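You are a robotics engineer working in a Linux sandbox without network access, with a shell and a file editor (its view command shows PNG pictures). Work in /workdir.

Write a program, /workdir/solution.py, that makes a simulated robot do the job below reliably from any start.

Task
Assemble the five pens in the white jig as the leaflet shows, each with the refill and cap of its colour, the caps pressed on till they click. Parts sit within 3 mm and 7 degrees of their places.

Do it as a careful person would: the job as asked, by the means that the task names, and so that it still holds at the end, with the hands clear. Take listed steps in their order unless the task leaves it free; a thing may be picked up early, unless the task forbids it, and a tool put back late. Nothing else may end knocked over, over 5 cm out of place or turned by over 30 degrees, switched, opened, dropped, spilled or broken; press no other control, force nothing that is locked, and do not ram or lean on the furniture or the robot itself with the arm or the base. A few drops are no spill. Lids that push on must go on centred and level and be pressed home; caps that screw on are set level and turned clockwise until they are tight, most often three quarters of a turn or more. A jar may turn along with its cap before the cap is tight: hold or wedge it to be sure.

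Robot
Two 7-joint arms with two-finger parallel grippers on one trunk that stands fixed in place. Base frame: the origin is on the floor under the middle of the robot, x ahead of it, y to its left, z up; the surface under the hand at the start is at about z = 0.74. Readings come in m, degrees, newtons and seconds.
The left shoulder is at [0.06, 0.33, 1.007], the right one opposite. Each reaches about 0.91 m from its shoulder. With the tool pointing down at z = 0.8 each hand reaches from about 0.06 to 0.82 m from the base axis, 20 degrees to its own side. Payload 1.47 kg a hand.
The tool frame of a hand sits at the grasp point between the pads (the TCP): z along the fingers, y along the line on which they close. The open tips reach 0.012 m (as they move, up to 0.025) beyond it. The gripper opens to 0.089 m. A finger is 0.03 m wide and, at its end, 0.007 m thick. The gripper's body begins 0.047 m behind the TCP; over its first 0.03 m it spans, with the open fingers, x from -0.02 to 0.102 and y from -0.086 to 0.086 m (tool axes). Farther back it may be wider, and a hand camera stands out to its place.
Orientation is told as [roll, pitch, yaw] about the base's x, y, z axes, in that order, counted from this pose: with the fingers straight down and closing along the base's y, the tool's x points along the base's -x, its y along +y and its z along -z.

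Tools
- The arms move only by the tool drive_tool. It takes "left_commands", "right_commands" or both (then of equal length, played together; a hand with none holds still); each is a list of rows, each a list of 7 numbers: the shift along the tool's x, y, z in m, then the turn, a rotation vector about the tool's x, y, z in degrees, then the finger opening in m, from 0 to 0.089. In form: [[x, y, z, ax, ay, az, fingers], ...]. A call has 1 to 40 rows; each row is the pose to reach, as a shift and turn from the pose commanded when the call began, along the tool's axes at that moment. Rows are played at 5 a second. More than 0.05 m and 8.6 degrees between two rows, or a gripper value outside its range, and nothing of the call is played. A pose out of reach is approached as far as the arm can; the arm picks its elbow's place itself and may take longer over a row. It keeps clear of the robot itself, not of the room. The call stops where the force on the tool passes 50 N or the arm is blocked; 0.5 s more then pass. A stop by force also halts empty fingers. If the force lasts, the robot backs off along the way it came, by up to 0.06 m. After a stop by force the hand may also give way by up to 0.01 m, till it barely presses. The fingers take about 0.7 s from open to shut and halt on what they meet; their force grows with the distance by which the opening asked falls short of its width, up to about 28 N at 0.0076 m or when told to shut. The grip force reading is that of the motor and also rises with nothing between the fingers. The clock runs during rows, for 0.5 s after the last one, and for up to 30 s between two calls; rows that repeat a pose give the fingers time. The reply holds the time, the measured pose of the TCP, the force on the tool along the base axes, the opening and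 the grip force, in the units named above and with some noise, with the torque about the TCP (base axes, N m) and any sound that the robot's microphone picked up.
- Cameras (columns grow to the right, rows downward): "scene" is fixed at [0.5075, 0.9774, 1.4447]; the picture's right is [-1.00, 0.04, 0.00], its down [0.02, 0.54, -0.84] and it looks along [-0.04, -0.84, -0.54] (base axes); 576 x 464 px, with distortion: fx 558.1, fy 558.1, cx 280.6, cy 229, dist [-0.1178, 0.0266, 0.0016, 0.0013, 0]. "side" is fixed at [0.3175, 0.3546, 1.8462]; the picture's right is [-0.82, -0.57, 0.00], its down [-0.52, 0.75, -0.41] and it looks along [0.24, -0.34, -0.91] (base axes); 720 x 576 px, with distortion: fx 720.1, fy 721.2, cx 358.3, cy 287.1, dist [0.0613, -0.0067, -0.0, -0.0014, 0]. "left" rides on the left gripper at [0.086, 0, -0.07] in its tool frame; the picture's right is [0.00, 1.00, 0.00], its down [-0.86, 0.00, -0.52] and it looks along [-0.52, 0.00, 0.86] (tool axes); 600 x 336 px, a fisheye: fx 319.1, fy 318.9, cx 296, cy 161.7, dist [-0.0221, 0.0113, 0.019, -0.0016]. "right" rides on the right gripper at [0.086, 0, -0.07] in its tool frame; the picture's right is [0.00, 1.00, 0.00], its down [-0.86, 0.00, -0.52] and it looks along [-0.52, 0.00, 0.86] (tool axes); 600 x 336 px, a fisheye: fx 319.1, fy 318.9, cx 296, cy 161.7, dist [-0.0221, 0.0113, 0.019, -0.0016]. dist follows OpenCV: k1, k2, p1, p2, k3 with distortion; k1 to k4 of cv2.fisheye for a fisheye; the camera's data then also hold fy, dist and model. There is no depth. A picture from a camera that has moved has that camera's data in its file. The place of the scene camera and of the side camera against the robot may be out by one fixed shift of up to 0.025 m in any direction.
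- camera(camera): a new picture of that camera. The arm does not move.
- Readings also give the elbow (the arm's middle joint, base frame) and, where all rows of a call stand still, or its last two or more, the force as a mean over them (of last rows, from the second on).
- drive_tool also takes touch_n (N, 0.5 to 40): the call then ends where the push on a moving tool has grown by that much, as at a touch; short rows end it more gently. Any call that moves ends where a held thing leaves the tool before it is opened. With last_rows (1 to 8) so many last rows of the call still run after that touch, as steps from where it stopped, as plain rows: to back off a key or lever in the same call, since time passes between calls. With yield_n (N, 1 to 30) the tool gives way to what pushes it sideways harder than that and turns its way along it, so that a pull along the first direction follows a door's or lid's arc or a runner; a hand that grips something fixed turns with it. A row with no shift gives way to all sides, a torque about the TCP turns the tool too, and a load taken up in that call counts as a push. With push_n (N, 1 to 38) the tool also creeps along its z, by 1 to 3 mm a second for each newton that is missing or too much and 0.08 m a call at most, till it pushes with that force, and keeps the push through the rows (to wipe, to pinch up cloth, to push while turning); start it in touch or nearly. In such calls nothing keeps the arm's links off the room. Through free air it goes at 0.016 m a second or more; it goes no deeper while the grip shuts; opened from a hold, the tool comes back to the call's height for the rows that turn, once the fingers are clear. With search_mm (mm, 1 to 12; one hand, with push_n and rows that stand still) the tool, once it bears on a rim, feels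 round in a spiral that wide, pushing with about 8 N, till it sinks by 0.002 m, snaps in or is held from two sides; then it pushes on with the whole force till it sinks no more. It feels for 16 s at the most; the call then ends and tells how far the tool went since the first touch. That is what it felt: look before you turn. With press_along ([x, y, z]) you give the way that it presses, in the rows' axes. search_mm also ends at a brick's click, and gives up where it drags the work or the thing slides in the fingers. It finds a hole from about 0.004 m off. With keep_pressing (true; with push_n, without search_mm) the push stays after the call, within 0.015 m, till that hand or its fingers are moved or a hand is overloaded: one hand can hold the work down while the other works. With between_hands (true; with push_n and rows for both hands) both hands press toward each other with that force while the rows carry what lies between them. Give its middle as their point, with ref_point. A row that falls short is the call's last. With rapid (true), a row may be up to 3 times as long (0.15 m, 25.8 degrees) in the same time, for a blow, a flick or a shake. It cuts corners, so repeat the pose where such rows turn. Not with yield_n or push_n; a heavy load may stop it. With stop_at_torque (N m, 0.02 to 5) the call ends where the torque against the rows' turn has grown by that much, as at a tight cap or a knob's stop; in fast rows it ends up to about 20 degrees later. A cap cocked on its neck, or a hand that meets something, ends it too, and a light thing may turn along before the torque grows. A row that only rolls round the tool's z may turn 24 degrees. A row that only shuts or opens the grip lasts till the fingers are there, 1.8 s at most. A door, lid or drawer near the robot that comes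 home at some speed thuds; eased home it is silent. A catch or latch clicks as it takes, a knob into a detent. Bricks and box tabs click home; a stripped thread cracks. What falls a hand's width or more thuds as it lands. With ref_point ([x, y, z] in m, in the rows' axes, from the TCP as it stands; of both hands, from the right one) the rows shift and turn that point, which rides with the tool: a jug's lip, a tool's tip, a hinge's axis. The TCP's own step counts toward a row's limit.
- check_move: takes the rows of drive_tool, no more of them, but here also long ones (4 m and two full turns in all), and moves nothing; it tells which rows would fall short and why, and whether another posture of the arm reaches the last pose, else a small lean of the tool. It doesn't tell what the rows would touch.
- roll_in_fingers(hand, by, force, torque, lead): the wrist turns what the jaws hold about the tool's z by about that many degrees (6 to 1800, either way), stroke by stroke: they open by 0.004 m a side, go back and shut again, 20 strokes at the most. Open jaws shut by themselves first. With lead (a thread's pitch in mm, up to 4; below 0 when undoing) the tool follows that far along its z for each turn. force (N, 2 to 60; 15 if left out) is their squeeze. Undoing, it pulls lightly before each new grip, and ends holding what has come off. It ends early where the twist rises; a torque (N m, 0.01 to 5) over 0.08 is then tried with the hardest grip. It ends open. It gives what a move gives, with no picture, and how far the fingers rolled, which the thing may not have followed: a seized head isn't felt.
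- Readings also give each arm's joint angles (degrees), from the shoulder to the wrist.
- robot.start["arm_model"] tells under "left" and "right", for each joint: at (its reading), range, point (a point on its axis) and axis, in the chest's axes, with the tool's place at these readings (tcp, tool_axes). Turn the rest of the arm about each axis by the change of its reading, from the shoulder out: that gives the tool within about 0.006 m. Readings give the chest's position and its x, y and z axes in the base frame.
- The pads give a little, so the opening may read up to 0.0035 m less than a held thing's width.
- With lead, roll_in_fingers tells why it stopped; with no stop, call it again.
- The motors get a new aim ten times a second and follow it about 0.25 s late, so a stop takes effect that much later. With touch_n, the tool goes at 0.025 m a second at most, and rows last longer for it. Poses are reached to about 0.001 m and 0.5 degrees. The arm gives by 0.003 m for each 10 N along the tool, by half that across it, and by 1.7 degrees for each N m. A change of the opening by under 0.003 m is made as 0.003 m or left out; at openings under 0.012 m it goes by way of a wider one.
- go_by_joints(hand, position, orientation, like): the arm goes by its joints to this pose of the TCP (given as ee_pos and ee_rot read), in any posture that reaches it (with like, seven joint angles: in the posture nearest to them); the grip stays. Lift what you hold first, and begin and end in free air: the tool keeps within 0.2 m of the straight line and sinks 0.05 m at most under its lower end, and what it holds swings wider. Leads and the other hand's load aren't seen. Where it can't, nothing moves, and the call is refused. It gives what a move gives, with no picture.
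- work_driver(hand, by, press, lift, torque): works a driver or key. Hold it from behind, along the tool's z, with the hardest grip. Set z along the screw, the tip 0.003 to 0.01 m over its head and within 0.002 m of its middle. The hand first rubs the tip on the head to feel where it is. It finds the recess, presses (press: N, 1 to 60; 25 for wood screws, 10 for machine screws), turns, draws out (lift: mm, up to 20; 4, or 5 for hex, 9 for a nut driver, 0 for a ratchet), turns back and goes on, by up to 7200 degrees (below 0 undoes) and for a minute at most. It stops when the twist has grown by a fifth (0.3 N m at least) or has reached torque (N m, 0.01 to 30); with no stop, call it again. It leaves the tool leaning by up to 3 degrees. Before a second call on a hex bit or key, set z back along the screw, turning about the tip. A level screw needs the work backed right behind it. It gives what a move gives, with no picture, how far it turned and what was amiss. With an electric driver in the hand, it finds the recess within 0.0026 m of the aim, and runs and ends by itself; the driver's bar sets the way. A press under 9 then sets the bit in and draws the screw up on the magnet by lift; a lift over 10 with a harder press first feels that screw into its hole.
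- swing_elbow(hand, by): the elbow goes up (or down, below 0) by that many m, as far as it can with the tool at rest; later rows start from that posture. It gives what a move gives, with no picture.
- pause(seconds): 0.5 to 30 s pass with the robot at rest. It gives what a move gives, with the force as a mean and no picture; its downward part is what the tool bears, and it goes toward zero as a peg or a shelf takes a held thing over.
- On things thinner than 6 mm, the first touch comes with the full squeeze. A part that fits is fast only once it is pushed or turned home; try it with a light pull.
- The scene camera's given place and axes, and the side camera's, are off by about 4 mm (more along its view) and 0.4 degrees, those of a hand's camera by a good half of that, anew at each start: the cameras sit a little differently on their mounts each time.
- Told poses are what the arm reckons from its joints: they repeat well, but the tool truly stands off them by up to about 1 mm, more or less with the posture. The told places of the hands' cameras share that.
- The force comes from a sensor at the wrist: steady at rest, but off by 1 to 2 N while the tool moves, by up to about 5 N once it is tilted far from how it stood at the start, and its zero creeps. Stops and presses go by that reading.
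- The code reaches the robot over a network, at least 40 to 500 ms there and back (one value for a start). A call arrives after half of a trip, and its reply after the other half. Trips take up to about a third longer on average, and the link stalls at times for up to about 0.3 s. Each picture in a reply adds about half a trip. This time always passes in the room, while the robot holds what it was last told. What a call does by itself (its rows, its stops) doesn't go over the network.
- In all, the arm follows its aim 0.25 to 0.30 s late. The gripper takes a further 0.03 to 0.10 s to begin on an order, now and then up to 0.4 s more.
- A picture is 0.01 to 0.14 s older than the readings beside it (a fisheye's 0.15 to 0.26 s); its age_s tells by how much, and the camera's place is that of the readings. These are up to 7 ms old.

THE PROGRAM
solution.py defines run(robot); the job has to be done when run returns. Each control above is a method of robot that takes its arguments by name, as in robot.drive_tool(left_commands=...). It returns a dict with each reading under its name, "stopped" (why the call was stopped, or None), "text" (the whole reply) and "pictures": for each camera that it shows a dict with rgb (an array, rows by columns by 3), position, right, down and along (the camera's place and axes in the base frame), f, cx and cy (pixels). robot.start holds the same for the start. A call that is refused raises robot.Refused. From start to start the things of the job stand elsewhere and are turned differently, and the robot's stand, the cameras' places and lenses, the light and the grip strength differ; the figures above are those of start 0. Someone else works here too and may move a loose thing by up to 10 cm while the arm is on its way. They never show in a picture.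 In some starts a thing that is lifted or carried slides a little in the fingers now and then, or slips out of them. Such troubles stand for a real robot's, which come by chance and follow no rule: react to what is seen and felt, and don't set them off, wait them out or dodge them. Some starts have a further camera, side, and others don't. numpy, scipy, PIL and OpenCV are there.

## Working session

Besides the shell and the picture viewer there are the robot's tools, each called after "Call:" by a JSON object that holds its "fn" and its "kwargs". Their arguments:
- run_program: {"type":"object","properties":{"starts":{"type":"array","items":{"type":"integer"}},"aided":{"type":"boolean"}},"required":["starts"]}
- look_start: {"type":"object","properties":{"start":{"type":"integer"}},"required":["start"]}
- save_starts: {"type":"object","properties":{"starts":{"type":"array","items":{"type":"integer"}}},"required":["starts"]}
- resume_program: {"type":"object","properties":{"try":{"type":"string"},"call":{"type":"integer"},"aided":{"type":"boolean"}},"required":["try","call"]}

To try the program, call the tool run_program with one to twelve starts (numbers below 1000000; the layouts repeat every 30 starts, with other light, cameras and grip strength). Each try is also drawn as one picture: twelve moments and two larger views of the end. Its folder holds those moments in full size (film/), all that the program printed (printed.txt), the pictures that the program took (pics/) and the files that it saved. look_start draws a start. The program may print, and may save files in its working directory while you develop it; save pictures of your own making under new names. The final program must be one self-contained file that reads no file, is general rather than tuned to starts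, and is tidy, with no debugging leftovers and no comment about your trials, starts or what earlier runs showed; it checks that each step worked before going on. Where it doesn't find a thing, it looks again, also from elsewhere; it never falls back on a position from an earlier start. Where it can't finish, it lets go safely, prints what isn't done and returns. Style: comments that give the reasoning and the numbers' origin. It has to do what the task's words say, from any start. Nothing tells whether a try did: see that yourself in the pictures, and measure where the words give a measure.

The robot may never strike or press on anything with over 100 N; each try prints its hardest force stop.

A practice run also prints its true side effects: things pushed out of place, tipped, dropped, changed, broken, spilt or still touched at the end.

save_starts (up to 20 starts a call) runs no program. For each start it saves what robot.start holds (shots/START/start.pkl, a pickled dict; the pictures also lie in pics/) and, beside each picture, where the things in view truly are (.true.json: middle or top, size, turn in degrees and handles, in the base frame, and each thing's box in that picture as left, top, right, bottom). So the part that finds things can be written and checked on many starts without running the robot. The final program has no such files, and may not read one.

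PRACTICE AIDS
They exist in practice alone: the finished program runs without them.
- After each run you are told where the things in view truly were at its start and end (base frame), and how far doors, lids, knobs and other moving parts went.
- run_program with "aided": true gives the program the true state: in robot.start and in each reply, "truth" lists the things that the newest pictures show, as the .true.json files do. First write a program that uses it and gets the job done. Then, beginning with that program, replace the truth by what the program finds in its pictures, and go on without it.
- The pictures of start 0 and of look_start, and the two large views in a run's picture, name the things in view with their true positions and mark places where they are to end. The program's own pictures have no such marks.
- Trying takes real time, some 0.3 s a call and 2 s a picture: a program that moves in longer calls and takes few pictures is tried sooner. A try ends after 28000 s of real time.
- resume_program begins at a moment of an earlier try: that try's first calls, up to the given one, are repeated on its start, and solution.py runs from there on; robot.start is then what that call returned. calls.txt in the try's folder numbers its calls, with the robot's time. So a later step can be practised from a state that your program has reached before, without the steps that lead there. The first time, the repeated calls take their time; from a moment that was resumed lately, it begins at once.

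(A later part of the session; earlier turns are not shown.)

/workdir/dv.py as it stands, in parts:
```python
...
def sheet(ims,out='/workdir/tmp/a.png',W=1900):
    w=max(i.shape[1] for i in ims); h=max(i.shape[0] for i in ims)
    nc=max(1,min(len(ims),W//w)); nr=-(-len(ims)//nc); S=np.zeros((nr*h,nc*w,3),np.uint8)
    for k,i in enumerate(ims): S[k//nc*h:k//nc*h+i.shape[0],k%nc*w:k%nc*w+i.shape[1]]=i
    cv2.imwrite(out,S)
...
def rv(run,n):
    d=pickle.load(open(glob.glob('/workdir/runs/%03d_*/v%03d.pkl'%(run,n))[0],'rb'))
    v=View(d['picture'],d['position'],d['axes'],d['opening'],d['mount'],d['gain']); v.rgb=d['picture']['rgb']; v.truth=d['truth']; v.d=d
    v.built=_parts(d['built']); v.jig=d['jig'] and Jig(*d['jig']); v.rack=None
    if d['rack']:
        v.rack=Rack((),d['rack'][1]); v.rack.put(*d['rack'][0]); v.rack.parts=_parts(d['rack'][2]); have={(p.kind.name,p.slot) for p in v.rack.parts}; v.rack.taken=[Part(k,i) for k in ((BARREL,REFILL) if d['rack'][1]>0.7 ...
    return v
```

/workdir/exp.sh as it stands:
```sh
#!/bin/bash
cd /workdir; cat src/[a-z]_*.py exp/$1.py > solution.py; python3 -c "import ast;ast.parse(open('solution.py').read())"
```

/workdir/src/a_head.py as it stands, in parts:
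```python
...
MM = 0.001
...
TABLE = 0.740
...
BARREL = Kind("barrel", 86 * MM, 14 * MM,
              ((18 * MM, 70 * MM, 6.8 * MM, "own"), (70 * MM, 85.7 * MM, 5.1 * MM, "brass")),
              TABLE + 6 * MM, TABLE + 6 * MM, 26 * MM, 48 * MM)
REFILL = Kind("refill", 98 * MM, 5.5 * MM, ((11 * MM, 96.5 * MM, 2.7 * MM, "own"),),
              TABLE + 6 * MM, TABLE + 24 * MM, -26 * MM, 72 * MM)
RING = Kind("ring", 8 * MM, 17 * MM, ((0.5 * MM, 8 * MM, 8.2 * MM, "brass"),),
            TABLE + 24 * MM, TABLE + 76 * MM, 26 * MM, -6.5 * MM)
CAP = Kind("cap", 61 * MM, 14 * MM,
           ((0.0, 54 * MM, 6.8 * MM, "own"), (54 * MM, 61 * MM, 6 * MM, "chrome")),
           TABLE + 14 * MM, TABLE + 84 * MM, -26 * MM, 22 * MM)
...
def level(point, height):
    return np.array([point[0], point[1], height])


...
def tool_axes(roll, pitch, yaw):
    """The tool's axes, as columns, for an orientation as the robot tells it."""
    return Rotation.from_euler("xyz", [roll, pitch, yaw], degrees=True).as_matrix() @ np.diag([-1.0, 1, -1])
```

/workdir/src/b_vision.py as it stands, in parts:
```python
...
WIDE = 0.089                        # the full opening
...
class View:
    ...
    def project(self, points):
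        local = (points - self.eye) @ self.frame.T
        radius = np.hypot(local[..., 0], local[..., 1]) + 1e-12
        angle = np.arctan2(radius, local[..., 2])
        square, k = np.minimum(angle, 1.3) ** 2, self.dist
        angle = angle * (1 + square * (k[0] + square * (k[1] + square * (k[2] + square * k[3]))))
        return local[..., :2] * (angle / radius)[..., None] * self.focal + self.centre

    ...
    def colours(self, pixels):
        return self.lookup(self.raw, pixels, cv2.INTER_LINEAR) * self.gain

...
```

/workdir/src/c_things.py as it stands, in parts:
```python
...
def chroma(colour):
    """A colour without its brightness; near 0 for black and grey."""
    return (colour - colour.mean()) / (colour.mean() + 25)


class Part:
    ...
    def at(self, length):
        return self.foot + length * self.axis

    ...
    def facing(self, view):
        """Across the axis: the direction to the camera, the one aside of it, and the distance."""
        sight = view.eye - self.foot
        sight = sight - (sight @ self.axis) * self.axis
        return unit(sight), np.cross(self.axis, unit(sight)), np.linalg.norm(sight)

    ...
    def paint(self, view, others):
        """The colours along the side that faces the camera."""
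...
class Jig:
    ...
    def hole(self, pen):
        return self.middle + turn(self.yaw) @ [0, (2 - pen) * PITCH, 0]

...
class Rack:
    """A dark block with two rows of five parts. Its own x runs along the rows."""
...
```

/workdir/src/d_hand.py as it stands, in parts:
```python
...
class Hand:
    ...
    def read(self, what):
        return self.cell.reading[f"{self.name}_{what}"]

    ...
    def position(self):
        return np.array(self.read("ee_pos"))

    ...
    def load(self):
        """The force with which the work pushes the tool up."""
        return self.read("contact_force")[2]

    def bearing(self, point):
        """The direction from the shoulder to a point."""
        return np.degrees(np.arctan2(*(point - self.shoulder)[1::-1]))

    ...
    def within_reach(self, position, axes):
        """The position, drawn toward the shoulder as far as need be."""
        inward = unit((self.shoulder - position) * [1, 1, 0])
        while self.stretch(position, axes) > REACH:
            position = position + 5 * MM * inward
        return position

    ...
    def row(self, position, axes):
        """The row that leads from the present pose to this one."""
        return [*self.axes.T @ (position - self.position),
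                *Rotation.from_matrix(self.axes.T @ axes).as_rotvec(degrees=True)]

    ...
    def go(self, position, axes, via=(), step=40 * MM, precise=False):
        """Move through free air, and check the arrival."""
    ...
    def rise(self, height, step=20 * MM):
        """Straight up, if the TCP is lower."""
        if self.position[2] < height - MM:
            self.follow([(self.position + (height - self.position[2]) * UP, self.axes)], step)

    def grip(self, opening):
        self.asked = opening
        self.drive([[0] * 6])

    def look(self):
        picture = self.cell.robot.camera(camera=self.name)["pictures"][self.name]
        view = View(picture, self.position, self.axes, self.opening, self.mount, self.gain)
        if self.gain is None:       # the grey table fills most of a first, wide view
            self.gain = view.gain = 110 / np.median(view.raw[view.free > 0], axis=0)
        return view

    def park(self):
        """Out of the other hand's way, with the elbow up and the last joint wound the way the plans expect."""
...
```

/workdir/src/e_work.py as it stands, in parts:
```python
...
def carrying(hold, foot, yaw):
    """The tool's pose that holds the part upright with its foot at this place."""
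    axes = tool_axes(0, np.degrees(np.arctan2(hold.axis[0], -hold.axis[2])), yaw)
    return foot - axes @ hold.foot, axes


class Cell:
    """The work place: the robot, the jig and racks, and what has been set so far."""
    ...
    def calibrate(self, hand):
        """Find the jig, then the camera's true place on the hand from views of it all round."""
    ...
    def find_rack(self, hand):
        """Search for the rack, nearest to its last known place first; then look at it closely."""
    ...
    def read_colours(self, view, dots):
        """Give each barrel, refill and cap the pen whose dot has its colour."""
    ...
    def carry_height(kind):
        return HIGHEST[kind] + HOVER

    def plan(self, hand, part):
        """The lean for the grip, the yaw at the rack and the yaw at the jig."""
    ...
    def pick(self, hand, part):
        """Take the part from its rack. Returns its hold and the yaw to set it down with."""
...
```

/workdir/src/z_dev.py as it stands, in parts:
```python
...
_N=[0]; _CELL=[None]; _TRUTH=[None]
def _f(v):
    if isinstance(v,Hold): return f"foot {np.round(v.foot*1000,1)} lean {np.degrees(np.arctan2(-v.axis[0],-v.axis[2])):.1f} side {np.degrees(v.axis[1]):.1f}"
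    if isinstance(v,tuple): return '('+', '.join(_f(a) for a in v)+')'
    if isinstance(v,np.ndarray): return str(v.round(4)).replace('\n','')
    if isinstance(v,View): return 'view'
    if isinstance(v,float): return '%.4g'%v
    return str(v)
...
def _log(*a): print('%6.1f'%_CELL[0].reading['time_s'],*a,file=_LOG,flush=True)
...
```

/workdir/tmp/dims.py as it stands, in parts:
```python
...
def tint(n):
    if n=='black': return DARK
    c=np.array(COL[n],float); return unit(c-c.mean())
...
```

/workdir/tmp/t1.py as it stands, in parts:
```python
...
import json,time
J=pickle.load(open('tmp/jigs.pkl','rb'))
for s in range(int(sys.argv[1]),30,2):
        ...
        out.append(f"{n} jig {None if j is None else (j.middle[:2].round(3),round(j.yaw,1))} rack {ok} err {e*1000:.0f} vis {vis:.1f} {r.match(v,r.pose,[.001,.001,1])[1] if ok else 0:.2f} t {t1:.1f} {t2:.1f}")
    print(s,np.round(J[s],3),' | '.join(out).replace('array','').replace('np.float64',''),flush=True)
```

```bash
cd /workdir && cat > exp/e2.py <<'E'

def run(robot):
    c=Cell(robot); c.right.park(); c.left.park()
    rng=np.random.default_rng(int(abs(robot.start['left_ee_pos'][0])*1e4))
    pens=list(rng.permutation(5))
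    for h,rack in ((c.left,Rack((BARREL,REFILL),TABLE+36*MM)),(c.right,Rack((RING,CAP),TABLE+14*MM))):
        c.rack=rack; dots=c.calibrate(h); c.read_colours(c.find_rack(h),dots)
        if h is c.left: todo=[p for p in rack.parts if (p.kind is BARREL)==(p.pen in pens[:3])]
        else: todo=[p for p in rack.parts if p.pen in (pens[:2] if p.kind is RING else (0,3,pens[4]))]
        for p in todo:
          try:
            hold,yaw=c.pick(h,p); hole=h.jig.hole(p.pen); high=c.carry_height(p.kind)
            h.rise(h.position[2]+high-p.kind.stored)
            if h.opening>0.002:
                front=hole[0]-0.08
                way=[level((front,h.jig.middle[1]+h.side*0.12),high),level((front,hole[1]),high),level(hole,high)]
                pts=[];a=level(p.foot,high)
                for b in way:
                    n=int(np.linalg.norm(b-a)/0.02)+1; pts+=[a+(b-a)*k/n for k in range(1,n+1)]; a=b
                k=rng.integers(1,len(pts)); y0=h.read('ee_rot')[2]
                rows=[[*map(float,h.row(*carrying(hold,q,y0))),0.0 if i<k else 0.03] for i,q in enumerate(pts[:k+3])]
                c.reading=robot.drive_tool(**{h.name+'_commands':rows}); drop=pts[k]
            else: drop=p.foot
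            h.asked=WIDE; n0=_N[0]+1
            for sw in (10,100,190,280):
                ax=tool_axes(0,0,h.bearing(drop)-sw); h.go(h.within_reach(level(drop,0.98),ax),ax); h.look()
            h.go(h.position,tool_axes(0,0,h.bearing(drop)-20),via=[(h.position,tool_axes(0,0,h.bearing(drop)-150))])
            _log('EXP',p.kind.name,p.pen,p.slot,'views',n0,'drop',_f(drop),[(t['name'],t['centre'],t['tilt']) for t in _TRUTH[0] if p.kind.name in t['name'] and (t['tilt']>4 or abs(t['centre'][2]-p.kind.stored-p.kind.length/2)>0.002)])
          except Trouble: h.grip(0.03); h.rise(0.98)
        h.park()
E
./exp.sh e2; python3 - <<'E'
from dv import *
import glob
v=rv(16,0) if 0 else None
d=pickle.load(open('shots/1/start.pkl','rb'))
for s in (7,13):
    d=pickle.load(open(f'shots/{s}/start.pkl','rb'))
print(open(glob.glob('shots/13/pics/*right*.true.json')[0]).read()[:700])
ims=[]
for s,n in ((4,54),(4,58),(1,57)):
    p=pickle.load(open(f'runs/016_start{s}/v{n:03d}.pkl','rb'))['picture']['rgb']
    ims.append(cv2.resize(p[::-1,::-1,::-1],None,fx=1.5,fy=1.5,interpolation=cv2.INTER_CUBIC))
d=pickle.load(open(f'shots/7/start.pkl','rb')); ims.append(cv2.resize(d['pictures']['scene']['rgb'][20:320,:330,::-1],None,fx=1.68,fy=1.68,interpolation=cv2.INTER_CUBIC))
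sheet([np.clip(i*1.4,0,255).astype(np.uint8) for i in ims])
E
```

```text
{"time_s": 0.0, "things": [{"name": "pen barrel", "centre": [0.758, 0.251, 0.789], "size": [0.014, 0.014, 0.086], "yaw": -91.0, "tilt": 0, "foot_top_z": [0.746, 0.832], "box": [491, 252, 517, 285]}, {"name": "pen refill", "centre": [0.677, 0.2, 0.795], "size": [0.006, 0.006, 0.098], "yaw": -91.0, "tilt": 1, "foot_top_z": [0.746, 0.844], "box": [489, 222, 515, 260]}, {"name": "centre ring", "centre": [0.567, -0.182, 0.768], "size": [0.017, 0.017, 0.008], "yaw": -71.0, "tilt": 0, "foot_top_z": [0.764, 0.772], "box": [233, 159, 248, 173]}, {"name": "pen barrel", "centre": [0.638, 0.254, 0.789], "size": [0.014, 0.014, 0.086], "yaw": -91.0, "tilt": 0, "foot_top_z": [0.746, 0.832], "box": [521, 20
```

Call:
{"fn": "run_program", "kwargs": {"starts": [1,3,4,5], "aided": true}}

```text
start 1: the program ran to its end; ended at 467 s after 234 calls; force stops 0; side effects: none; picture: runs/018_start1/film.png
truly, at the start (base frame, m): pen barrel middle [0.633, 0.293, 0.789], turned -88.0 degrees; pen refill middle [0.555, 0.238, 0.795], turned -88.0 degrees; centre ring middle [0.567, -0.098, 0.768], turned -90.0 degrees; pen barrel middle [0.513, 0.289, 0.789], turned -88.0 degrees; pen refill middle [0.675, 0.242, 0.795], turned -88.0 degrees; centre ring middle [0.607, -0.097, 0.768], turned -90.0 degrees; pen barrel middle [0.673, 0.295, 0.789], turned -88.0 degrees; pen refill middle [0.595, 0.239, 0.795], turned -88.0 degrees; centre ring middle [0.647, -0.097, 0.768], turned -90.0 degrees; pen barrel middle [0.553, 0.291, 0.789], turned -88.0 degrees; pen refill middle [0.515, 0.236, 0.795], turned -88.0 degrees; centre ring middle [0.687, -0.097, 0.768], turned -90.0 degrees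; pen barrel middle [0.593, 0.292, 0.789], turned -88.0 degrees; pen refill middle [0.636, 0.24, 0.795], turned -88.0 degrees; centre ring middle [0.727, -0.097, 0.768], turned -90.0 degrees; pen cap middle [0.648, -0.149, 0.784], turned -90.0 degrees
truly, at the end (base frame, m): pen barrel middle [0.633, 0.293, 0.789], turned -88.0 degrees; pen refill middle [0.518, 0.156, 0.749], turned -97.0 degrees; centre ring middle [0.566, -0.097, 0.768], turned -89.0 degrees; pen barrel middle [0.513, 0.289, 0.789], turned -88.0 degrees; pen refill middle [0.49, 0.199, 0.743], turned -92.0 degrees; centre ring middle [0.606, -0.097, 0.768], turned -88.0 degrees; pen barrel middle [0.507, 0.132, 0.747], turned 114.0 degrees; pen refill middle [0.595, 0.239, 0.795], turned -88.0 degrees; centre ring middle [0.588, -0.022, 0.744], turned 50.0 degrees; pen barrel middle [0.559, 0.137, 0.747], turned -9.0 degrees; pen refill middle [0.515, 0.236, 0.795], turned -88.0 degrees; centre ring middle [0.686, -0.096, 0.768], turned -89.0 degrees; pen barrel middle [0.525, -0.023, 0.747], turned 176.0 degrees; pen refill middle [0.636, 0.24, 0.795], turned -88.0 degrees; centre ring middle [0.673, -0.081, 0.758], turned -71.0 degrees; pen cap middle [0.503, 0.097, 0.746], turned 85.0 degrees

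start 3: the program ran to its end; ended at 473 s after 234 calls; force stops 0; side effects: none; picture: runs/018_start3/film.png
truly, at the start (base frame, m): pen barrel middle [0.563, 0.204, 0.789], turned -77.0 degrees; pen refill middle [0.498, 0.135, 0.795], turned -77.0 degrees; centre ring middle [0.412, -0.237, 0.768], turned -86.0 degrees; pen barrel middle [0.446, 0.177, 0.789], turned -77.0 degrees; pen refill middle [0.615, 0.162, 0.795], turned -77.0 degrees; centre ring middle [0.452, -0.234, 0.768], turned -86.0 degrees; pen barrel middle [0.602, 0.214, 0.789], turned -77.0 degrees; pen refill middle [0.537, 0.144, 0.795], turned -77.0 degrees; centre ring middle [0.492, -0.23, 0.768], turned -86.0 degrees; pen barrel middle [0.485, 0.186, 0.789], turned -77.0 degrees; pen refill middle [0.459, 0.125, 0.795], turned -77.0 degrees; centre ring middle [0.532, -0.227, 0.768], turned -86.0 degrees; pen barrel middle [0.524, 0.195, 0.789], turned -77.0 degrees; pen refill middle [0.576, 0.153, 0.795], turned -77.0 degrees; centre ring middle [0.572, -0.224, 0.768], turned -86.0 degrees; pen cap middle [0.497, -0.282, 0.784], turned -86.0 degrees
truly, at the end (base frame, m): pen barrel middle [0.563, 0.205, 0.789], turned -77.0 degrees; pen refill middle [0.529, 0.016, 0.743], turned -163.0 degrees; centre ring middle [0.412, -0.237, 0.768], turned -86.0 degrees; pen barrel middle [0.439, -0.004, 0.747], turned 180.0 degrees; pen refill middle [0.615, 0.162, 0.795], turned -77.0 degrees; centre ring middle [0.444, -0.056, 0.744], turned -89.0 degrees; pen barrel middle [0.602, 0.214, 0.789], turned -77.0 degrees; pen refill middle [0.672, 0.013, 0.743], turned 27.0 degrees; centre ring middle [0.492, -0.23, 0.768], turned -86.0 degrees; pen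 barrel middle [0.376, -0.07, 0.747], turned 77.0 degrees; pen refill middle [0.458, 0.126, 0.795], turned -77.0 degrees; centre ring middle [0.532, -0.227, 0.768], turned -86.0 degrees; pen barrel middle [0.516, -0.124, 0.747], turned 17.0 degrees; pen refill middle [0.576, 0.153, 0.795], turned -77.0 degrees; centre ring middle [0.464, -0.096, 0.744], turned -42.0 degrees; pen cap middle [0.452, -0.134, 0.746], turned 172.0 degrees

start 4: the program ran to its end; ended at 424 s after 212 calls; force stops 0; side effects: none; picture: runs/018_start4/film.png
truly, at the start (base frame, m): pen barrel middle [0.655, 0.18, 0.789], turned -91.0 degrees; pen refill middle [0.574, 0.128, 0.795], turned -91.0 degrees; centre ring middle [0.526, -0.301, 0.768], turned -77.0 degrees; pen barrel middle [0.535, 0.181, 0.789], turned -91.0 degrees; pen refill middle [0.694, 0.126, 0.795], turned -91.0 degrees; centre ring middle [0.565, -0.292, 0.768], turned -77.0 degrees; pen barrel middle [0.695, 0.179, 0.789], turned -91.0 degrees; pen refill middle [0.614, 0.127, 0.795], turned -91.0 degrees; centre ring middle [0.604, -0.283, 0.768], turned -77.0 degrees; pen barrel middle [0.575, 0.181, 0.789], turned -91.0 degrees; pen refill middle [0.534, 0.128, 0.795], turned -91.0 degrees; centre ring middle [0.643, -0.274, 0.768], turned -77.0 degrees; pen barrel middle [0.615, 0.18, 0.789], turned -91.0 degrees; pen refill middle [0.655, 0.127, 0.795], turned -91.0 degrees; centre ring middle [0.682, -0.265, 0.768], turned -77.0 degrees; pen cap middle [0.617, -0.333, 0.784], turned -77.0 degrees
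truly, at the end (base frame, m): pen barrel middle [0.655, 0.18, 0.789], turned -91.0 degrees; pen refill middle [0.563, -0.008, 0.743], turned 8.0 degrees; centre ring middle [0.527, -0.301, 0.768], turned -77.0 degrees; pen barrel middle [0.577, 0.016, 0.747], turned -159.0 degrees; pen refill middle [0.695, 0.127, 0.795], turned -91.0 degrees; centre ring middle [0.566, -0.292, 0.768], turned -77.0 degrees; pen barrel middle [0.695, 0.179, 0.789], turned -91.0 degrees; pen refill middle [0.711, -0.081, 0.743], turned -89.0 degrees; centre ring middle [0.604, -0.283, 0.768], turned -77.0 degrees; pen barrel middle [0.414, -0.095, 0.747], turned -6.0 degrees; pen refill middle [0.534, 0.128, 0.795], turned -91.0 degrees; centre ring middle [0.561, -0.11, 0.744], turned 177.0 degrees; pen barrel middle [0.414, 0.011, 0.747], turned -1.0 degrees; pen refill middle [0.655, 0.127, 0.795], turned -91.0 degrees; centre ring middle [0.594, -0.215, 0.744], turned -68.0 degrees; pen cap middle [0.541, -0.218, 0.746], turned 114.0 degrees

start 5: the program ran to its end; ended at 451 s after 232 calls; force stops 0; side effects: none; picture: runs/018_start5/film.png
truly, at the start (base frame, m): pen barrel middle [0.641, 0.195, 0.789], turned -102.0 degrees; pen refill middle [0.552, 0.159, 0.795], turned -102.0 degrees; centre ring middle [0.507, -0.192, 0.768], turned -91.0 degrees; pen barrel middle [0.523, 0.219, 0.789], turned -102.0 degrees; pen refill middle [0.67, 0.135, 0.795], turned -102.0 degrees; centre ring middle [0.547, -0.192, 0.768], turned -91.0 degrees; pen barrel middle [0.68, 0.187, 0.789], turned -102.0 degrees; pen refill middle [0.591, 0.151, 0.795], turned -102.0 degrees; centre ring middle [0.587, -0.193, 0.768], turned -91.0 degrees;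 pen barrel middle [0.562, 0.211, 0.789], turned -102.0 degrees; pen refill middle [0.513, 0.167, 0.795], turned -102.0 degrees; centre ring middle [0.627, -0.194, 0.768], turned -91.0 degrees; pen barrel middle [0.602, 0.203, 0.789], turned -102.0 degrees; pen refill middle [0.631, 0.143, 0.795], turned -102.0 degrees; centre ring middle [0.667, -0.195, 0.768], turned -91.0 degrees; pen cap middle [0.588, -0.245, 0.784], turned -91.0 degrees
truly, at the end (base frame, m): pen barrel middle [0.46, -0.012, 0.747], turned 11.0 degrees; pen refill middle [0.551, 0.158, 0.795], turned -103.0 degrees; centre ring middle [0.452, 0.061, 0.744], turned -92.0 degrees; pen barrel middle [0.523, 0.219, 0.789], turned -103.0 degrees; pen refill middle [0.592, 0.138, 0.781], turned -97.0 degrees; centre ring middle [0.547, -0.193, 0.768], turned -91.0 degrees; pen barrel middle [0.417, 0.079, 0.747], turned -64.0 degrees; pen refill middle [0.59, 0.149, 0.795], turned -103.0 degrees; centre ring middle [0.44, -0.025, 0.744], turned -64.0 degrees; pen barrel middle [0.598, -0.06, 0.768], turned -100.0 degrees; pen refill middle [0.51, 0.168, 0.795], turned -103.0 degrees; centre ring middle [0.627, -0.194, 0.768], turned -91.0 degrees; pen barrel middle [0.601, 0.201, 0.789], turned -103.0 degrees; pen refill middle [0.428, 0.105, 0.743], turned -86.0 degrees; centre ring middle [0.667, -0.195, 0.768], turned -91.0 degrees; pen cap middle [0.501, -0.175, 0.784], turned -92.0 degrees
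```

View /workdir/tmp/a.png

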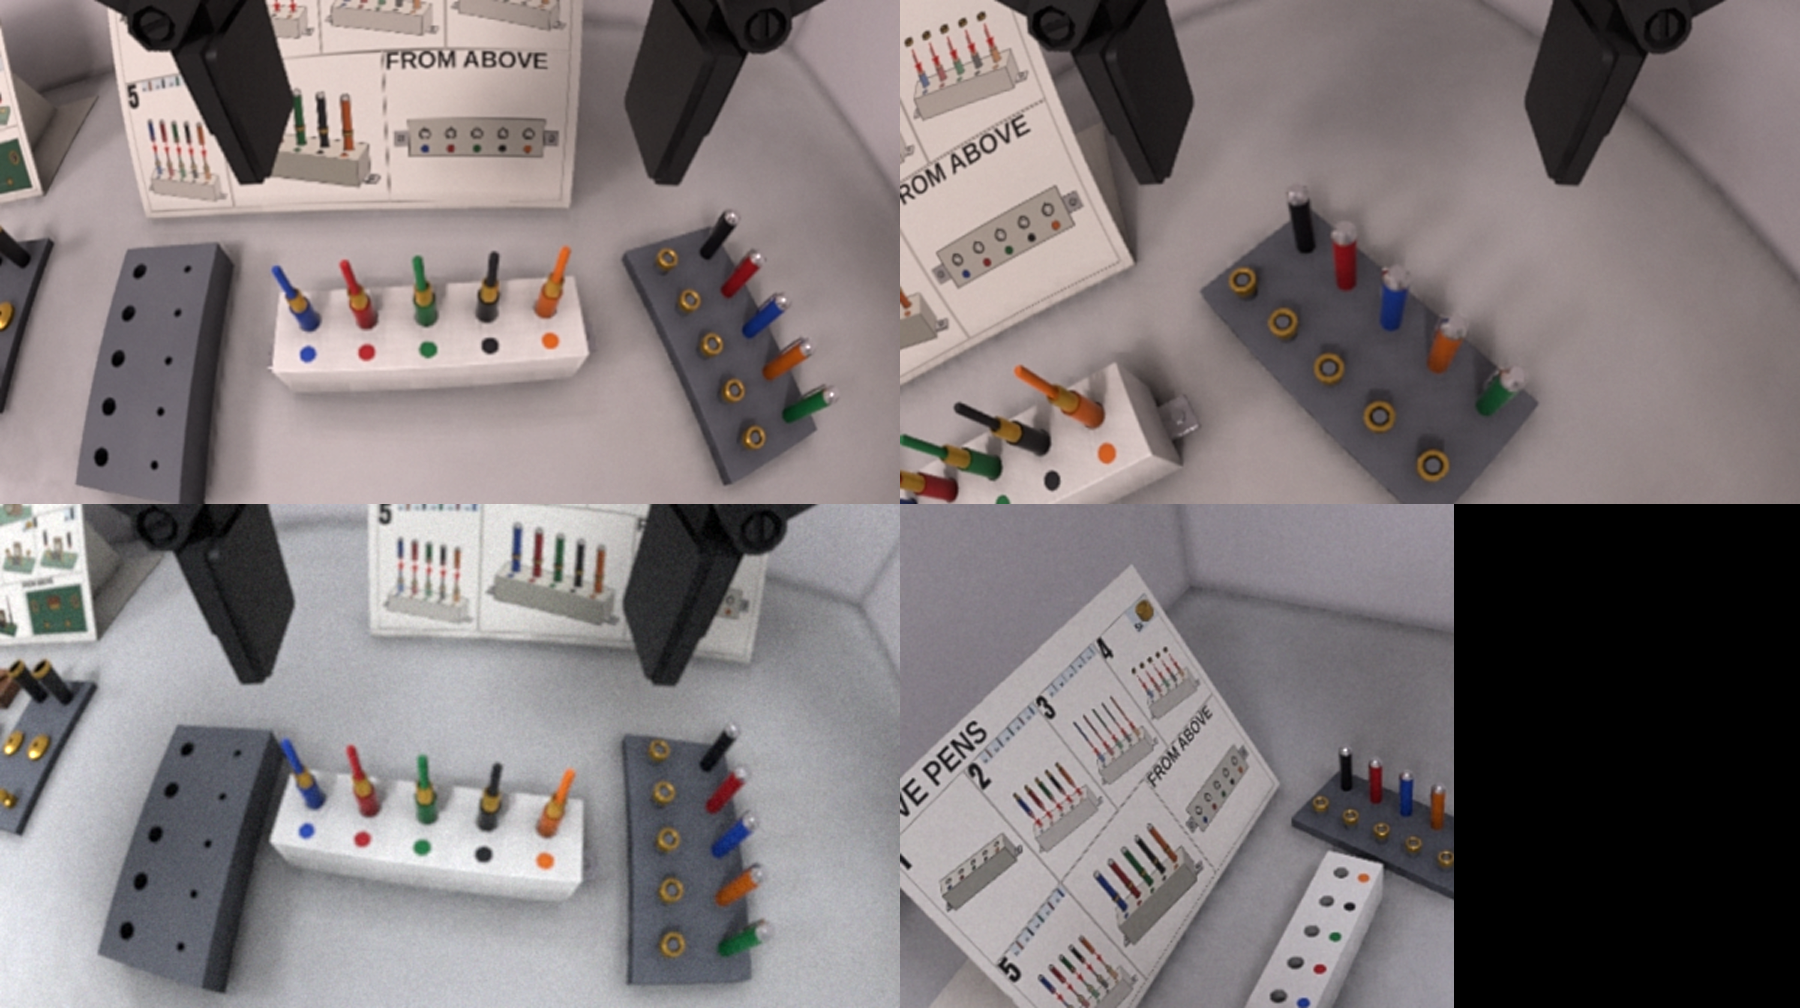

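```bash
cd /workdir && for s in 1 3 4 5; do grep EXP runs/018_start$s/log.txt | cut -d'[' -f1,2 | cut -c12-70 | tr '\n' ';'; echo; done; sed -i "s#def rv(run,n):#def rv(run,n,start='*'):#; s#'/workdir/runs/%03d_\*/v%03d.pkl'%(run,n)#'/workdir/runs/%03d_start%s/v%03d.pkl'%(run,start,n)#" dv.py; cat > raw.py <<'E'
# raw.py run:start scale box n n n
from dv import *
run,st=sys.argv[1].split(':'); sc=float(sys.argv[2]); box=tuple(map(int,sys.argv[3].split(','))) if ',' in sys.argv[3] else (0,0,600,336)
ims=[]
for a in sys.argv[4:]:
    s,n=a.split(':') if ':' in a else (st,a)
    v=rv(int(run),int(n),s); im=(255*(v.rgb[box[1]:box[3],box[0]:box[2],::-1]/255.)**0.75).astype(np.uint8)
    im=cv2.resize(im,None,fx=sc,fy=sc,interpolation=cv2.INTER_CUBIC); cv2.putText(im,a,(5,20),0,0.7,(0,255,255),2); ims.append(im)
sheet(ims)
E
python3 - <<'E'
import glob
for s in (1,3,4,5): print(s,len(glob.glob(f'/workdir/runs/018_start{s}/v*.pkl')))
E
python3 raw.py 18:5 1.5 - 36 37 38 39 1:36 1:37
```

```text
barrel 3 1 views 12 drop [0.5566 0.159  0.869 ] ;barrel 4 2 views 18 drop [0.5565 0.039  0.869 ] ;barrel 2 4 views 24 drop [0.5568 0.1133 0.869 ] ;refill 0 1 views 30 drop [0.5772 0.159  0.887 ] ;refill 1 4 views 36 drop [0.557 0.199 0.887] ;ring 2 2 views 51 drop [ 0.5574 -0.0394  0.887 ] ;ring 4 4 views 57 drop [ 0.6891 -0.0833  0.887 ] ;cap 0 2 views 63 drop [0.5572 0.1206 0.91  ] ;cap 1 3 views 69 drop [0.5573 0.1006 0.91  ] ;cap 3 4 views 75 drop [ 0.6191 -0.0784  0.91  ] ;
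barrel 1 0 views 12 drop [0.5077 0.021  0.869 ] ;barrel 3 1 views 18 drop [ 0.508 -0.019  0.869] ;barrel 4 2 views 24 drop [ 0.5081 -0.079   0.869 ] ;refill 0 1 views 30 drop [0.5075 0.0876 0.887 ] ;refill 2 2 views 36 drop [ 0.5678 -0.019   0.887 ] ;ring 1 1 views 51 drop [ 0.5074 -0.0196  0.887 ] ;ring 4 4 views 57 drop [ 0.5076 -0.1129  0.887 ] ;cap 2 0 views 63 drop [ 0.5275 -0.0196  0.91  ] ;cap 0 2 views 69 drop [ 0.5073 -0.0996  0.91  ] ;cap 3 4 views 75 drop [ 0.5245 -0.1736  0.91  ] ;
barrel 1 0 views 12 drop [0.5588 0.0507 0.869 ] ;barrel 3 1 views 18 drop [ 0.5605 -0.0893  0.869 ] ;barrel 4 2 views 24 drop [0.5682 0.0671 0.869 ] ;refill 0 1 views 30 drop [0.5579 0.024  0.887 ] ;refill 2 2 views 36 drop [ 0.6196 -0.0693  0.887 ] ;ring 3 3 views 51 drop [ 0.5782 -0.1095  0.887 ] ;ring 4 4 views 57 drop [ 0.5896 -0.2083  0.887 ] ;cap 0 2 views 63 drop [ 0.5573 -0.1895  0.91  ] ;cap 3 4 views 69 drop [ 0.5982 -0.1095  0.91  ] ;
barrel 3 1 views 12 drop [ 0.5379 -0.0608  0.869 ] ;barrel 0 3 views 18 drop [0.4745 0.0592 0.869 ] ;barrel 2 4 views 24 drop [0.4581 0.082  0.869 ] ;refill 4 3 views 30 drop [0.477  0.1041 0.887 ] ;refill 1 4 views 36 drop [0.6312 0.127  0.887 ] ;ring 0 0 views 51 drop [0.5059 0.0601 0.887 ] ;ring 2 2 views 57 drop [ 0.506  -0.0199  0.887 ] ;cap 0 2 views 63 drop [ 0.5007 -0.175   0.91  ] ;cap 1 3 views 69 drop [ 0.4748 -0.1505  0.91  ] ;cap 3 4 views 75 drop [ 0.4581 -0.0759  0.91  ] ;
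1 78
3 78
4 72
5 78
```

View /workdir/tmp/a.png

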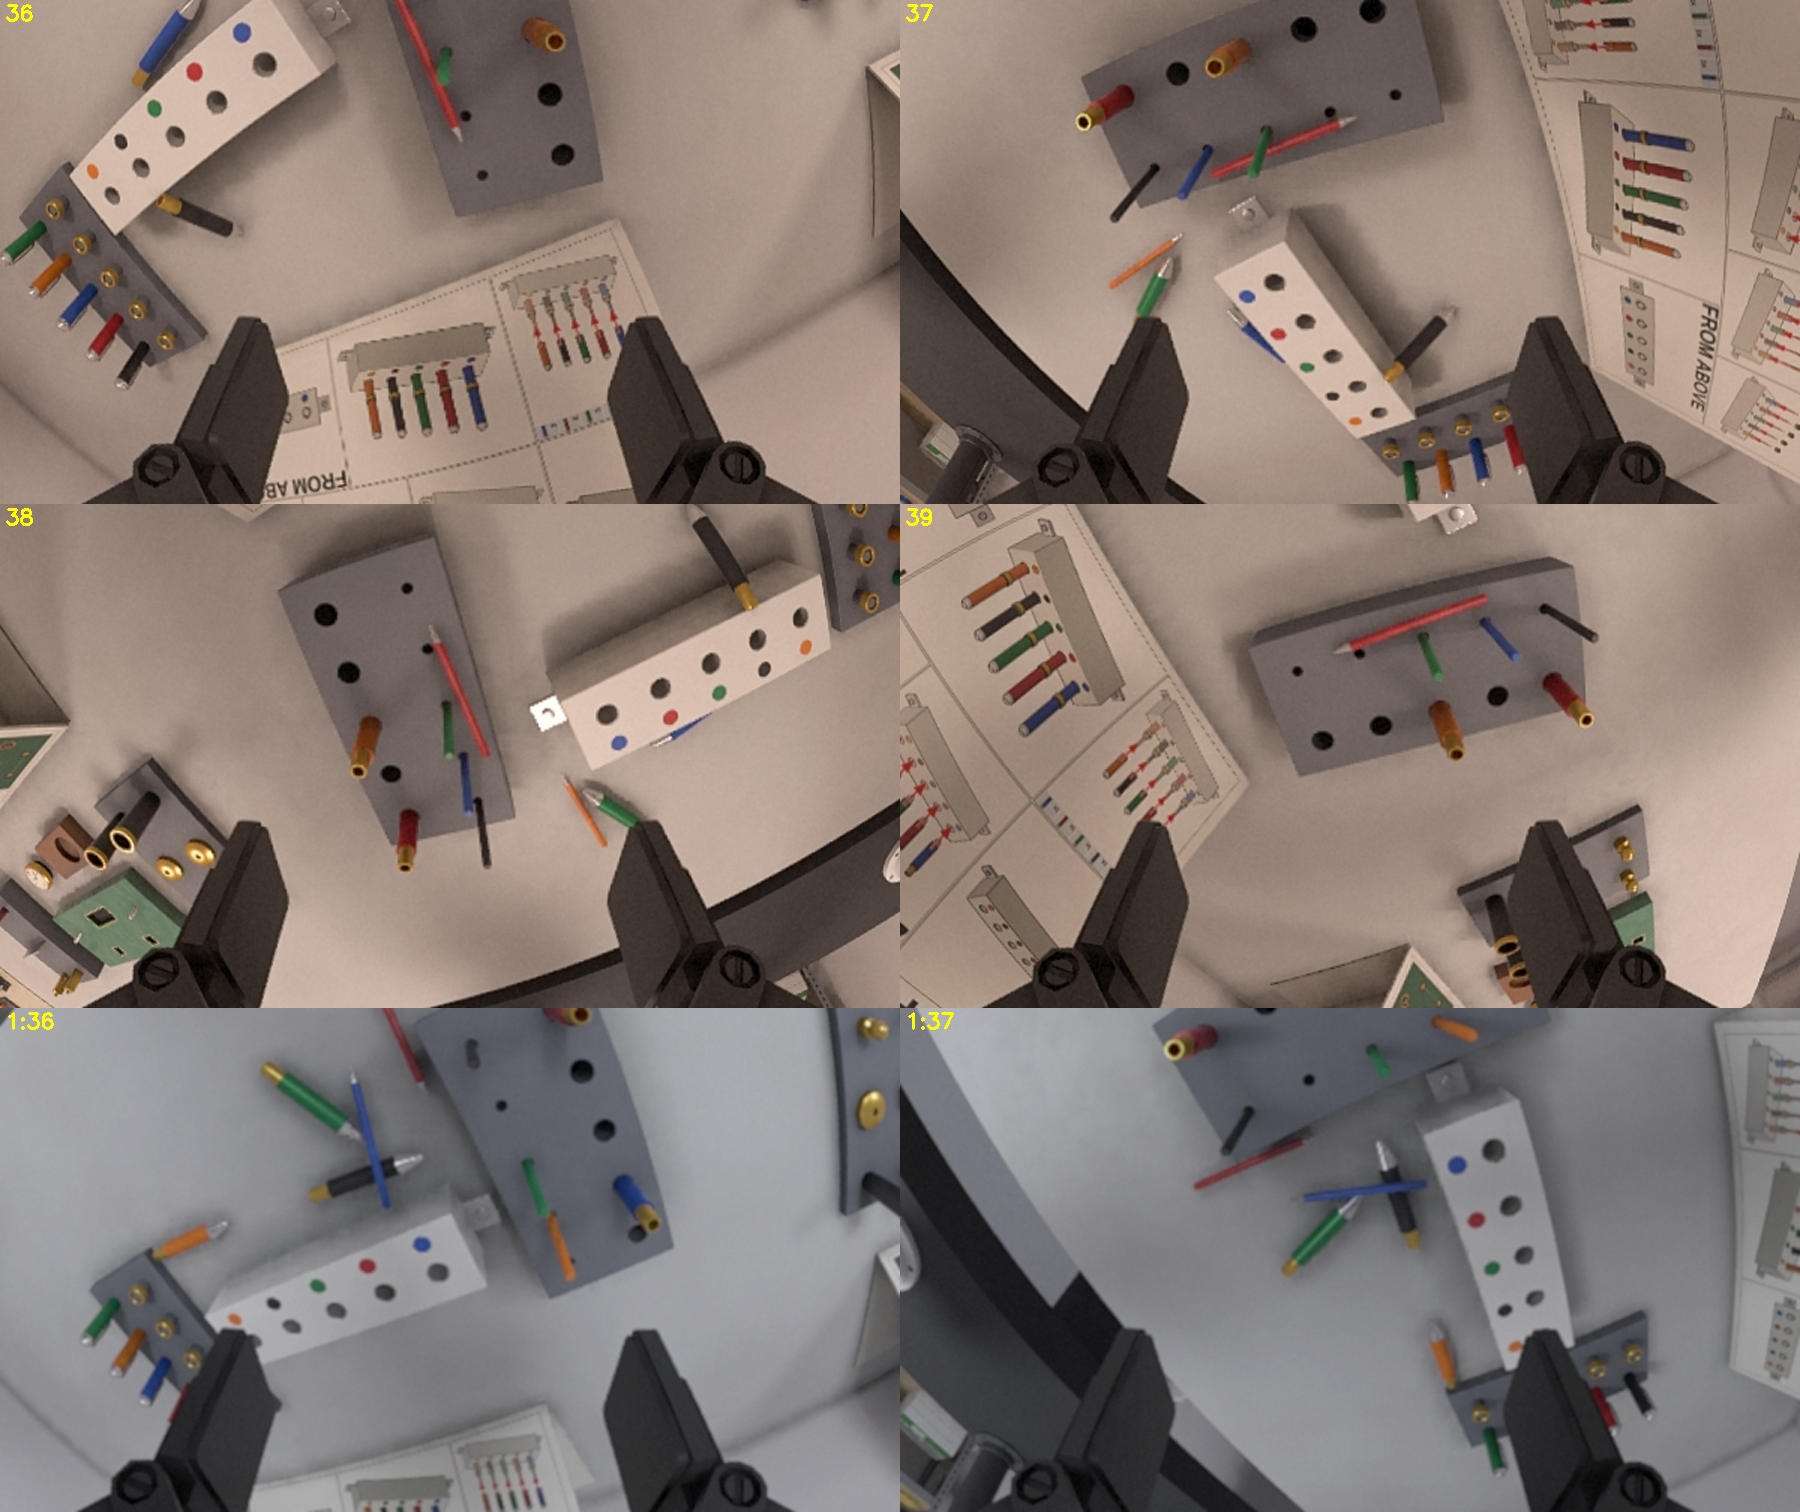

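```bash
cd /workdir && cat > tmp/c1.py <<'E'
import sys; sys.path.insert(0,'/workdir')
from dv import *
D={1:[('barrel',3,12),('barrel',4,18),('barrel',2,24),('refill',0,30),('refill',1,36),('ring',2,51),('ring',4,57),('cap',0,63),('cap',1,69),('cap',3,75)]}
def crop(v,c,half=0.06,sc=240):
    p=v.project(np.array(c)); r=int(half/np.linalg.norm(np.array(c)-v.eye)*320)
    if not (0<=p[0]<600 and 0<=p[1]<336): return np.zeros((sc,sc,3),np.uint8)
    im=cv2.getRectSubPix(v.rgb,(2*r,2*r),(float(p[0]),float(p[1])))
    return cv2.resize((255*(im[...,::-1]/255.)**0.75).astype(np.uint8),(sc,sc),interpolation=cv2.INTER_CUBIC)
ims=[]
for st,n,c,h in ((3,30,[0.529,0.016,0.743],.065),(4,36,[0.711,-0.081,0.743],.065),(1,63,[0.503,0.097,0.746],.045),(3,69,[0.452,-0.134,0.746],.045),(4,63,[0.541,-0.218,0.746],.045),(1,57,[0.673,-0.081,0.758],.03),(3,51,[0.444,-0.056,0.744],.03),(4,12,[0.577,0.016,0.747],.06)):
    for k in range(4): ims.append(crop(rv(18,n+k,st),c,h,236))
sheet(ims)
for st in (1,3,4,5):
    for n in (9,48):
        v=rv(18,n+1,st); o=[]
        for p in v.rack.parts:
            a=p.paint(v,v.rack.parts) if p.kind is not RING else v.colours(v.project(p.at(0.004)[None]+0.0082*p.facing(v)[0]))
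            if len(a)>0 and p.kind in (BARREL,RING,CAP) and (p.kind is not RING or p.slot<2):
                c=np.median(a,axis=0); h=chroma(c); o.append(f"{p.kind.name[:3]}{p.pen} hue{np.degrees(np.arctan2(h@[0,.707,-.707],h@[.816,-.408,-.408])):.0f} s{np.linalg.norm(h):.2f} v{c.mean():.0f}"+(f" t{np.degrees(np.arctan2(p.tint@[0,.707,-.707],p.tint@[.816,-.408,-.408])):.0f}" if p.tint is not None else ''))
        print(st,' | '.join(o))
E
python3 tmp/c1.py
```

```text
1 bar1 hue-5 s0.69 v41 t-3 | bar3 hue-133 s0.05 v13 t73 | bar4 hue21 s0.64 v24 t23
1 rin0 hue40 s0.47 v58 | rin1 hue42 s0.48 v49 | cap2 hue144 s0.48 v28 t143 | cap4 hue24 s0.78 v46 t24 | cap1 hue-3 s0.59 v17 t-2 | cap3 hue2 s0.01 v7 t73
3 bar1 hue-3 s0.85 v39 t-2 | bar3 hue-118 s0.04 v7 t73 | bar4 hue24 s0.77 v37 t24 | bar0 hue-132 s0.64 v22 t-133 | bar2 hue142 s0.44 v17 t141
3 rin0 hue42 s0.52 v38 | rin1 hue42 s0.48 v35 | cap2 hue142 s0.44 v18 t141 | cap0 hue-132 s0.57 v18 t-132
4 bar1 hue-3 s0.80 v34 t-2 | bar3 hue-106 s0.05 v5 t73 | bar0 hue-100 s0.31 v23 t-133
4 rin0 hue42 s0.49 v38 | rin1 hue42 s0.48 v41 | cap2 hue141 s0.43 v21 t142 | cap4 hue24 s0.78 v39 t23 | cap0 hue-134 s0.69 v31 t-133 | cap3 hue-74 s0.03 v7 t73
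5 bar1 hue-3 s0.69 v36 t-2 | bar3 hue-24 s0.03 v10 t73 | bar4 hue25 s0.66 v26 t24
5 rin0 hue42 s0.50 v45 | rin1 hue-0 s0.03 v31 | cap2 hue139 s0.47 v28 t140 | cap0 hue-132 s0.61 v25 t-132 | cap1 hue-2 s0.75 v19 t-2
```

View /workdir/tmp/a.png

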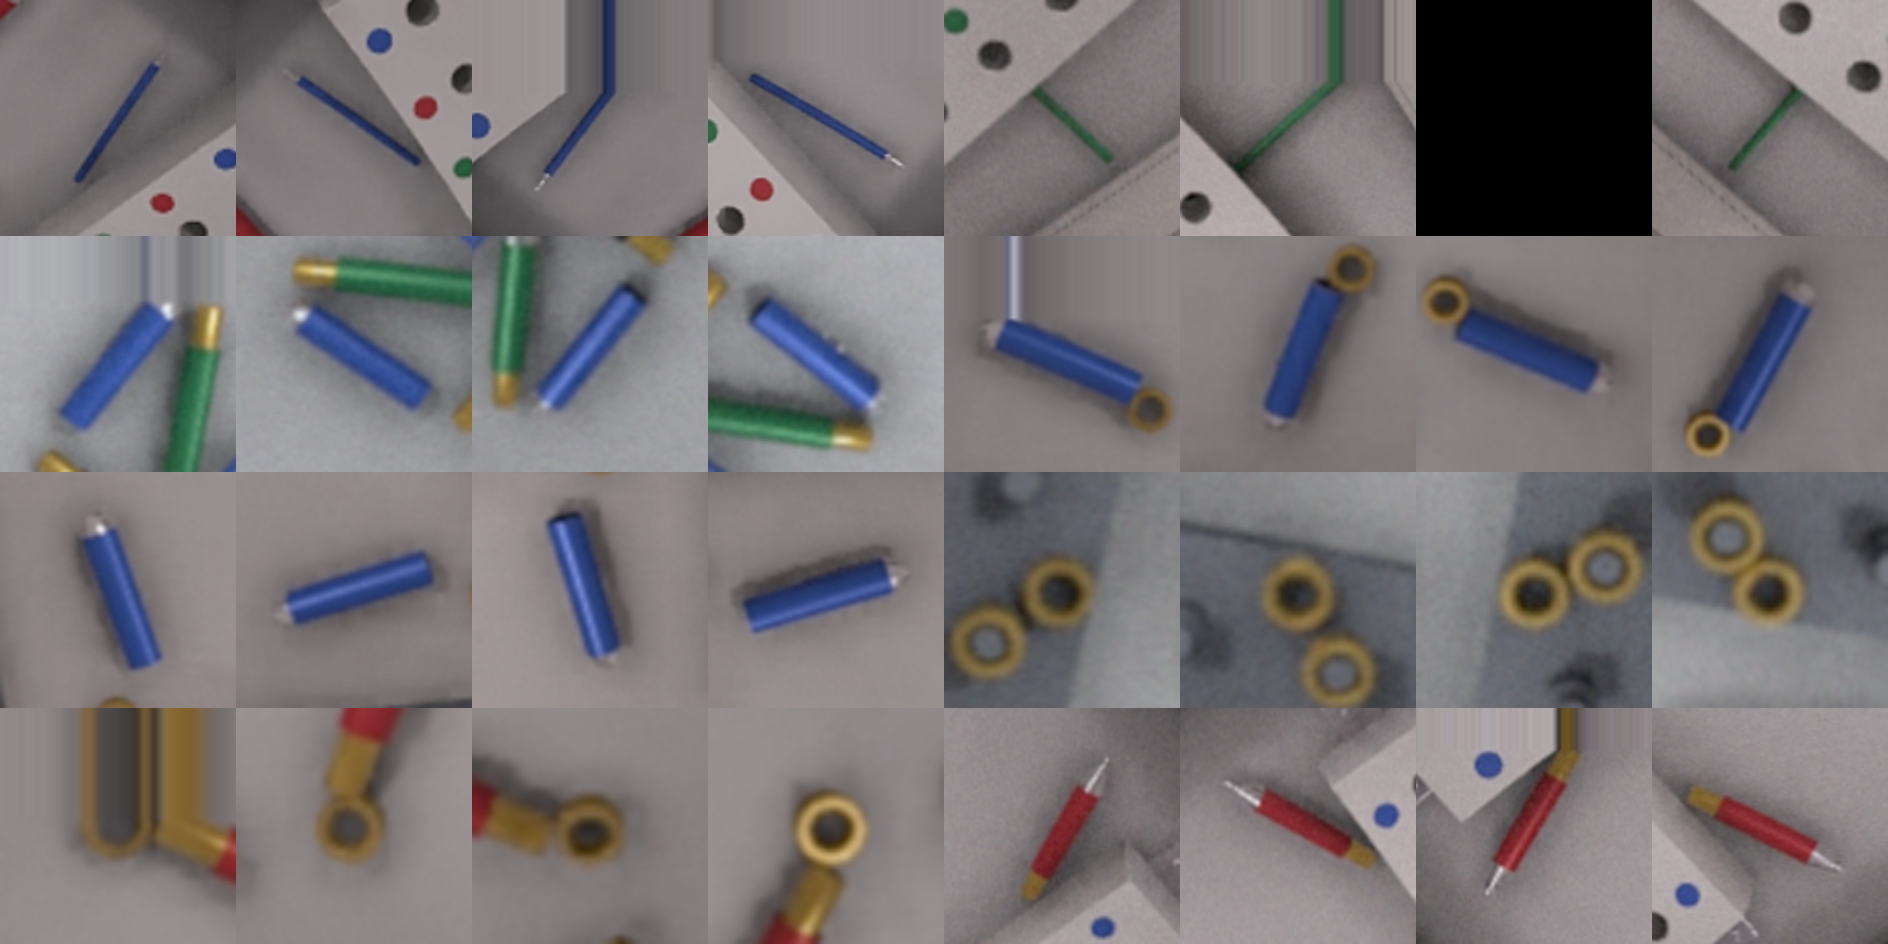

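```bash
cd /workdir && cat > tmp/c2.py <<'E'
import sys; sys.path.insert(0,'/workdir')
from dv import *
J=pickle.load(open('tmp/jigs.pkl','rb')); print({k:tuple(np.round(v,2)) for k,v in J.items()}.values().__repr__().replace('np.float64','')[:900])
ims=[]
for st,ns in ((5,(12,13,14,15)),(1,(18,19,20,21)),(3,(18,19,20,21)),(4,(12,13,14,15))):
    acc=0;n=0
    for k in ns:
        v=rv(18,k,st); P,C,S=v.plan(TABLE,(0.5,0.0),0.35,0.001); acc=acc+C*S[...,None]; n=n+S[...,None]
    im=np.clip(acc/np.maximum(n,1)*1.5,0,255).astype(np.uint8)[::-1,::-1,::-1].copy()
    for x in np.arange(0.2,0.85,0.1): r=int((0.85-x)*1000); cv2.line(im,(0,r),(30,r),(0,255,255)); cv2.putText(im,'%.1f'%x,(32,r),0,0.5,(0,255,255))
    ims.append(cv2.resize(im,None,fx=0.66,fy=0.66,interpolation=cv2.INTER_AREA))
for st,k in ((5,38),(5,37),(1,36),(3,33)):
    v=rv(18,k,st); P,C,S=v.plan(TABLE+0.004,v.jig.middle[:2]+[-0.012,0.115],0.035,0.07/462)
    ims.append(np.clip(C*1.5,0,255).astype(np.uint8)[::-1,::-1,::-1].copy())
sheet(ims)
E
python3 tmp/c2.py
```

```text
dict_values([((0.64), (-0.06)), ((0.64), (0.08)), ((0.59), (0.03)), ((0.59), (-0.02)), ((0.64), (-0.07)), ((0.54), (-0.02)), ((0.54), (-0.02)), ((0.64), (-0.13)), ((0.54), (-0.07)), ((0.54), (0.03)), ((0.53), (0.02)), ((0.54), (0.08)), ((0.54), (-0.12)), ((0.64), (0.03)), ((0.54), (0.08)), ((0.59), (-0.07)), ((0.64), (-0.02)), ((0.69), (-0.02)), ((0.53), (0.03)), ((0.63), (-0.07)), ((0.64), (-0.07)), ((0.54), (-0.07)), ((0.54), (0.03)), ((0.54), (0.03)), ((0.54), (0.03)), ((0.54), (-0.02)), ((0.63), (-0.07)), ((0.69), (-0.02)), ((0.69), (-0.07)), ((0.54), (-0.07))])
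```

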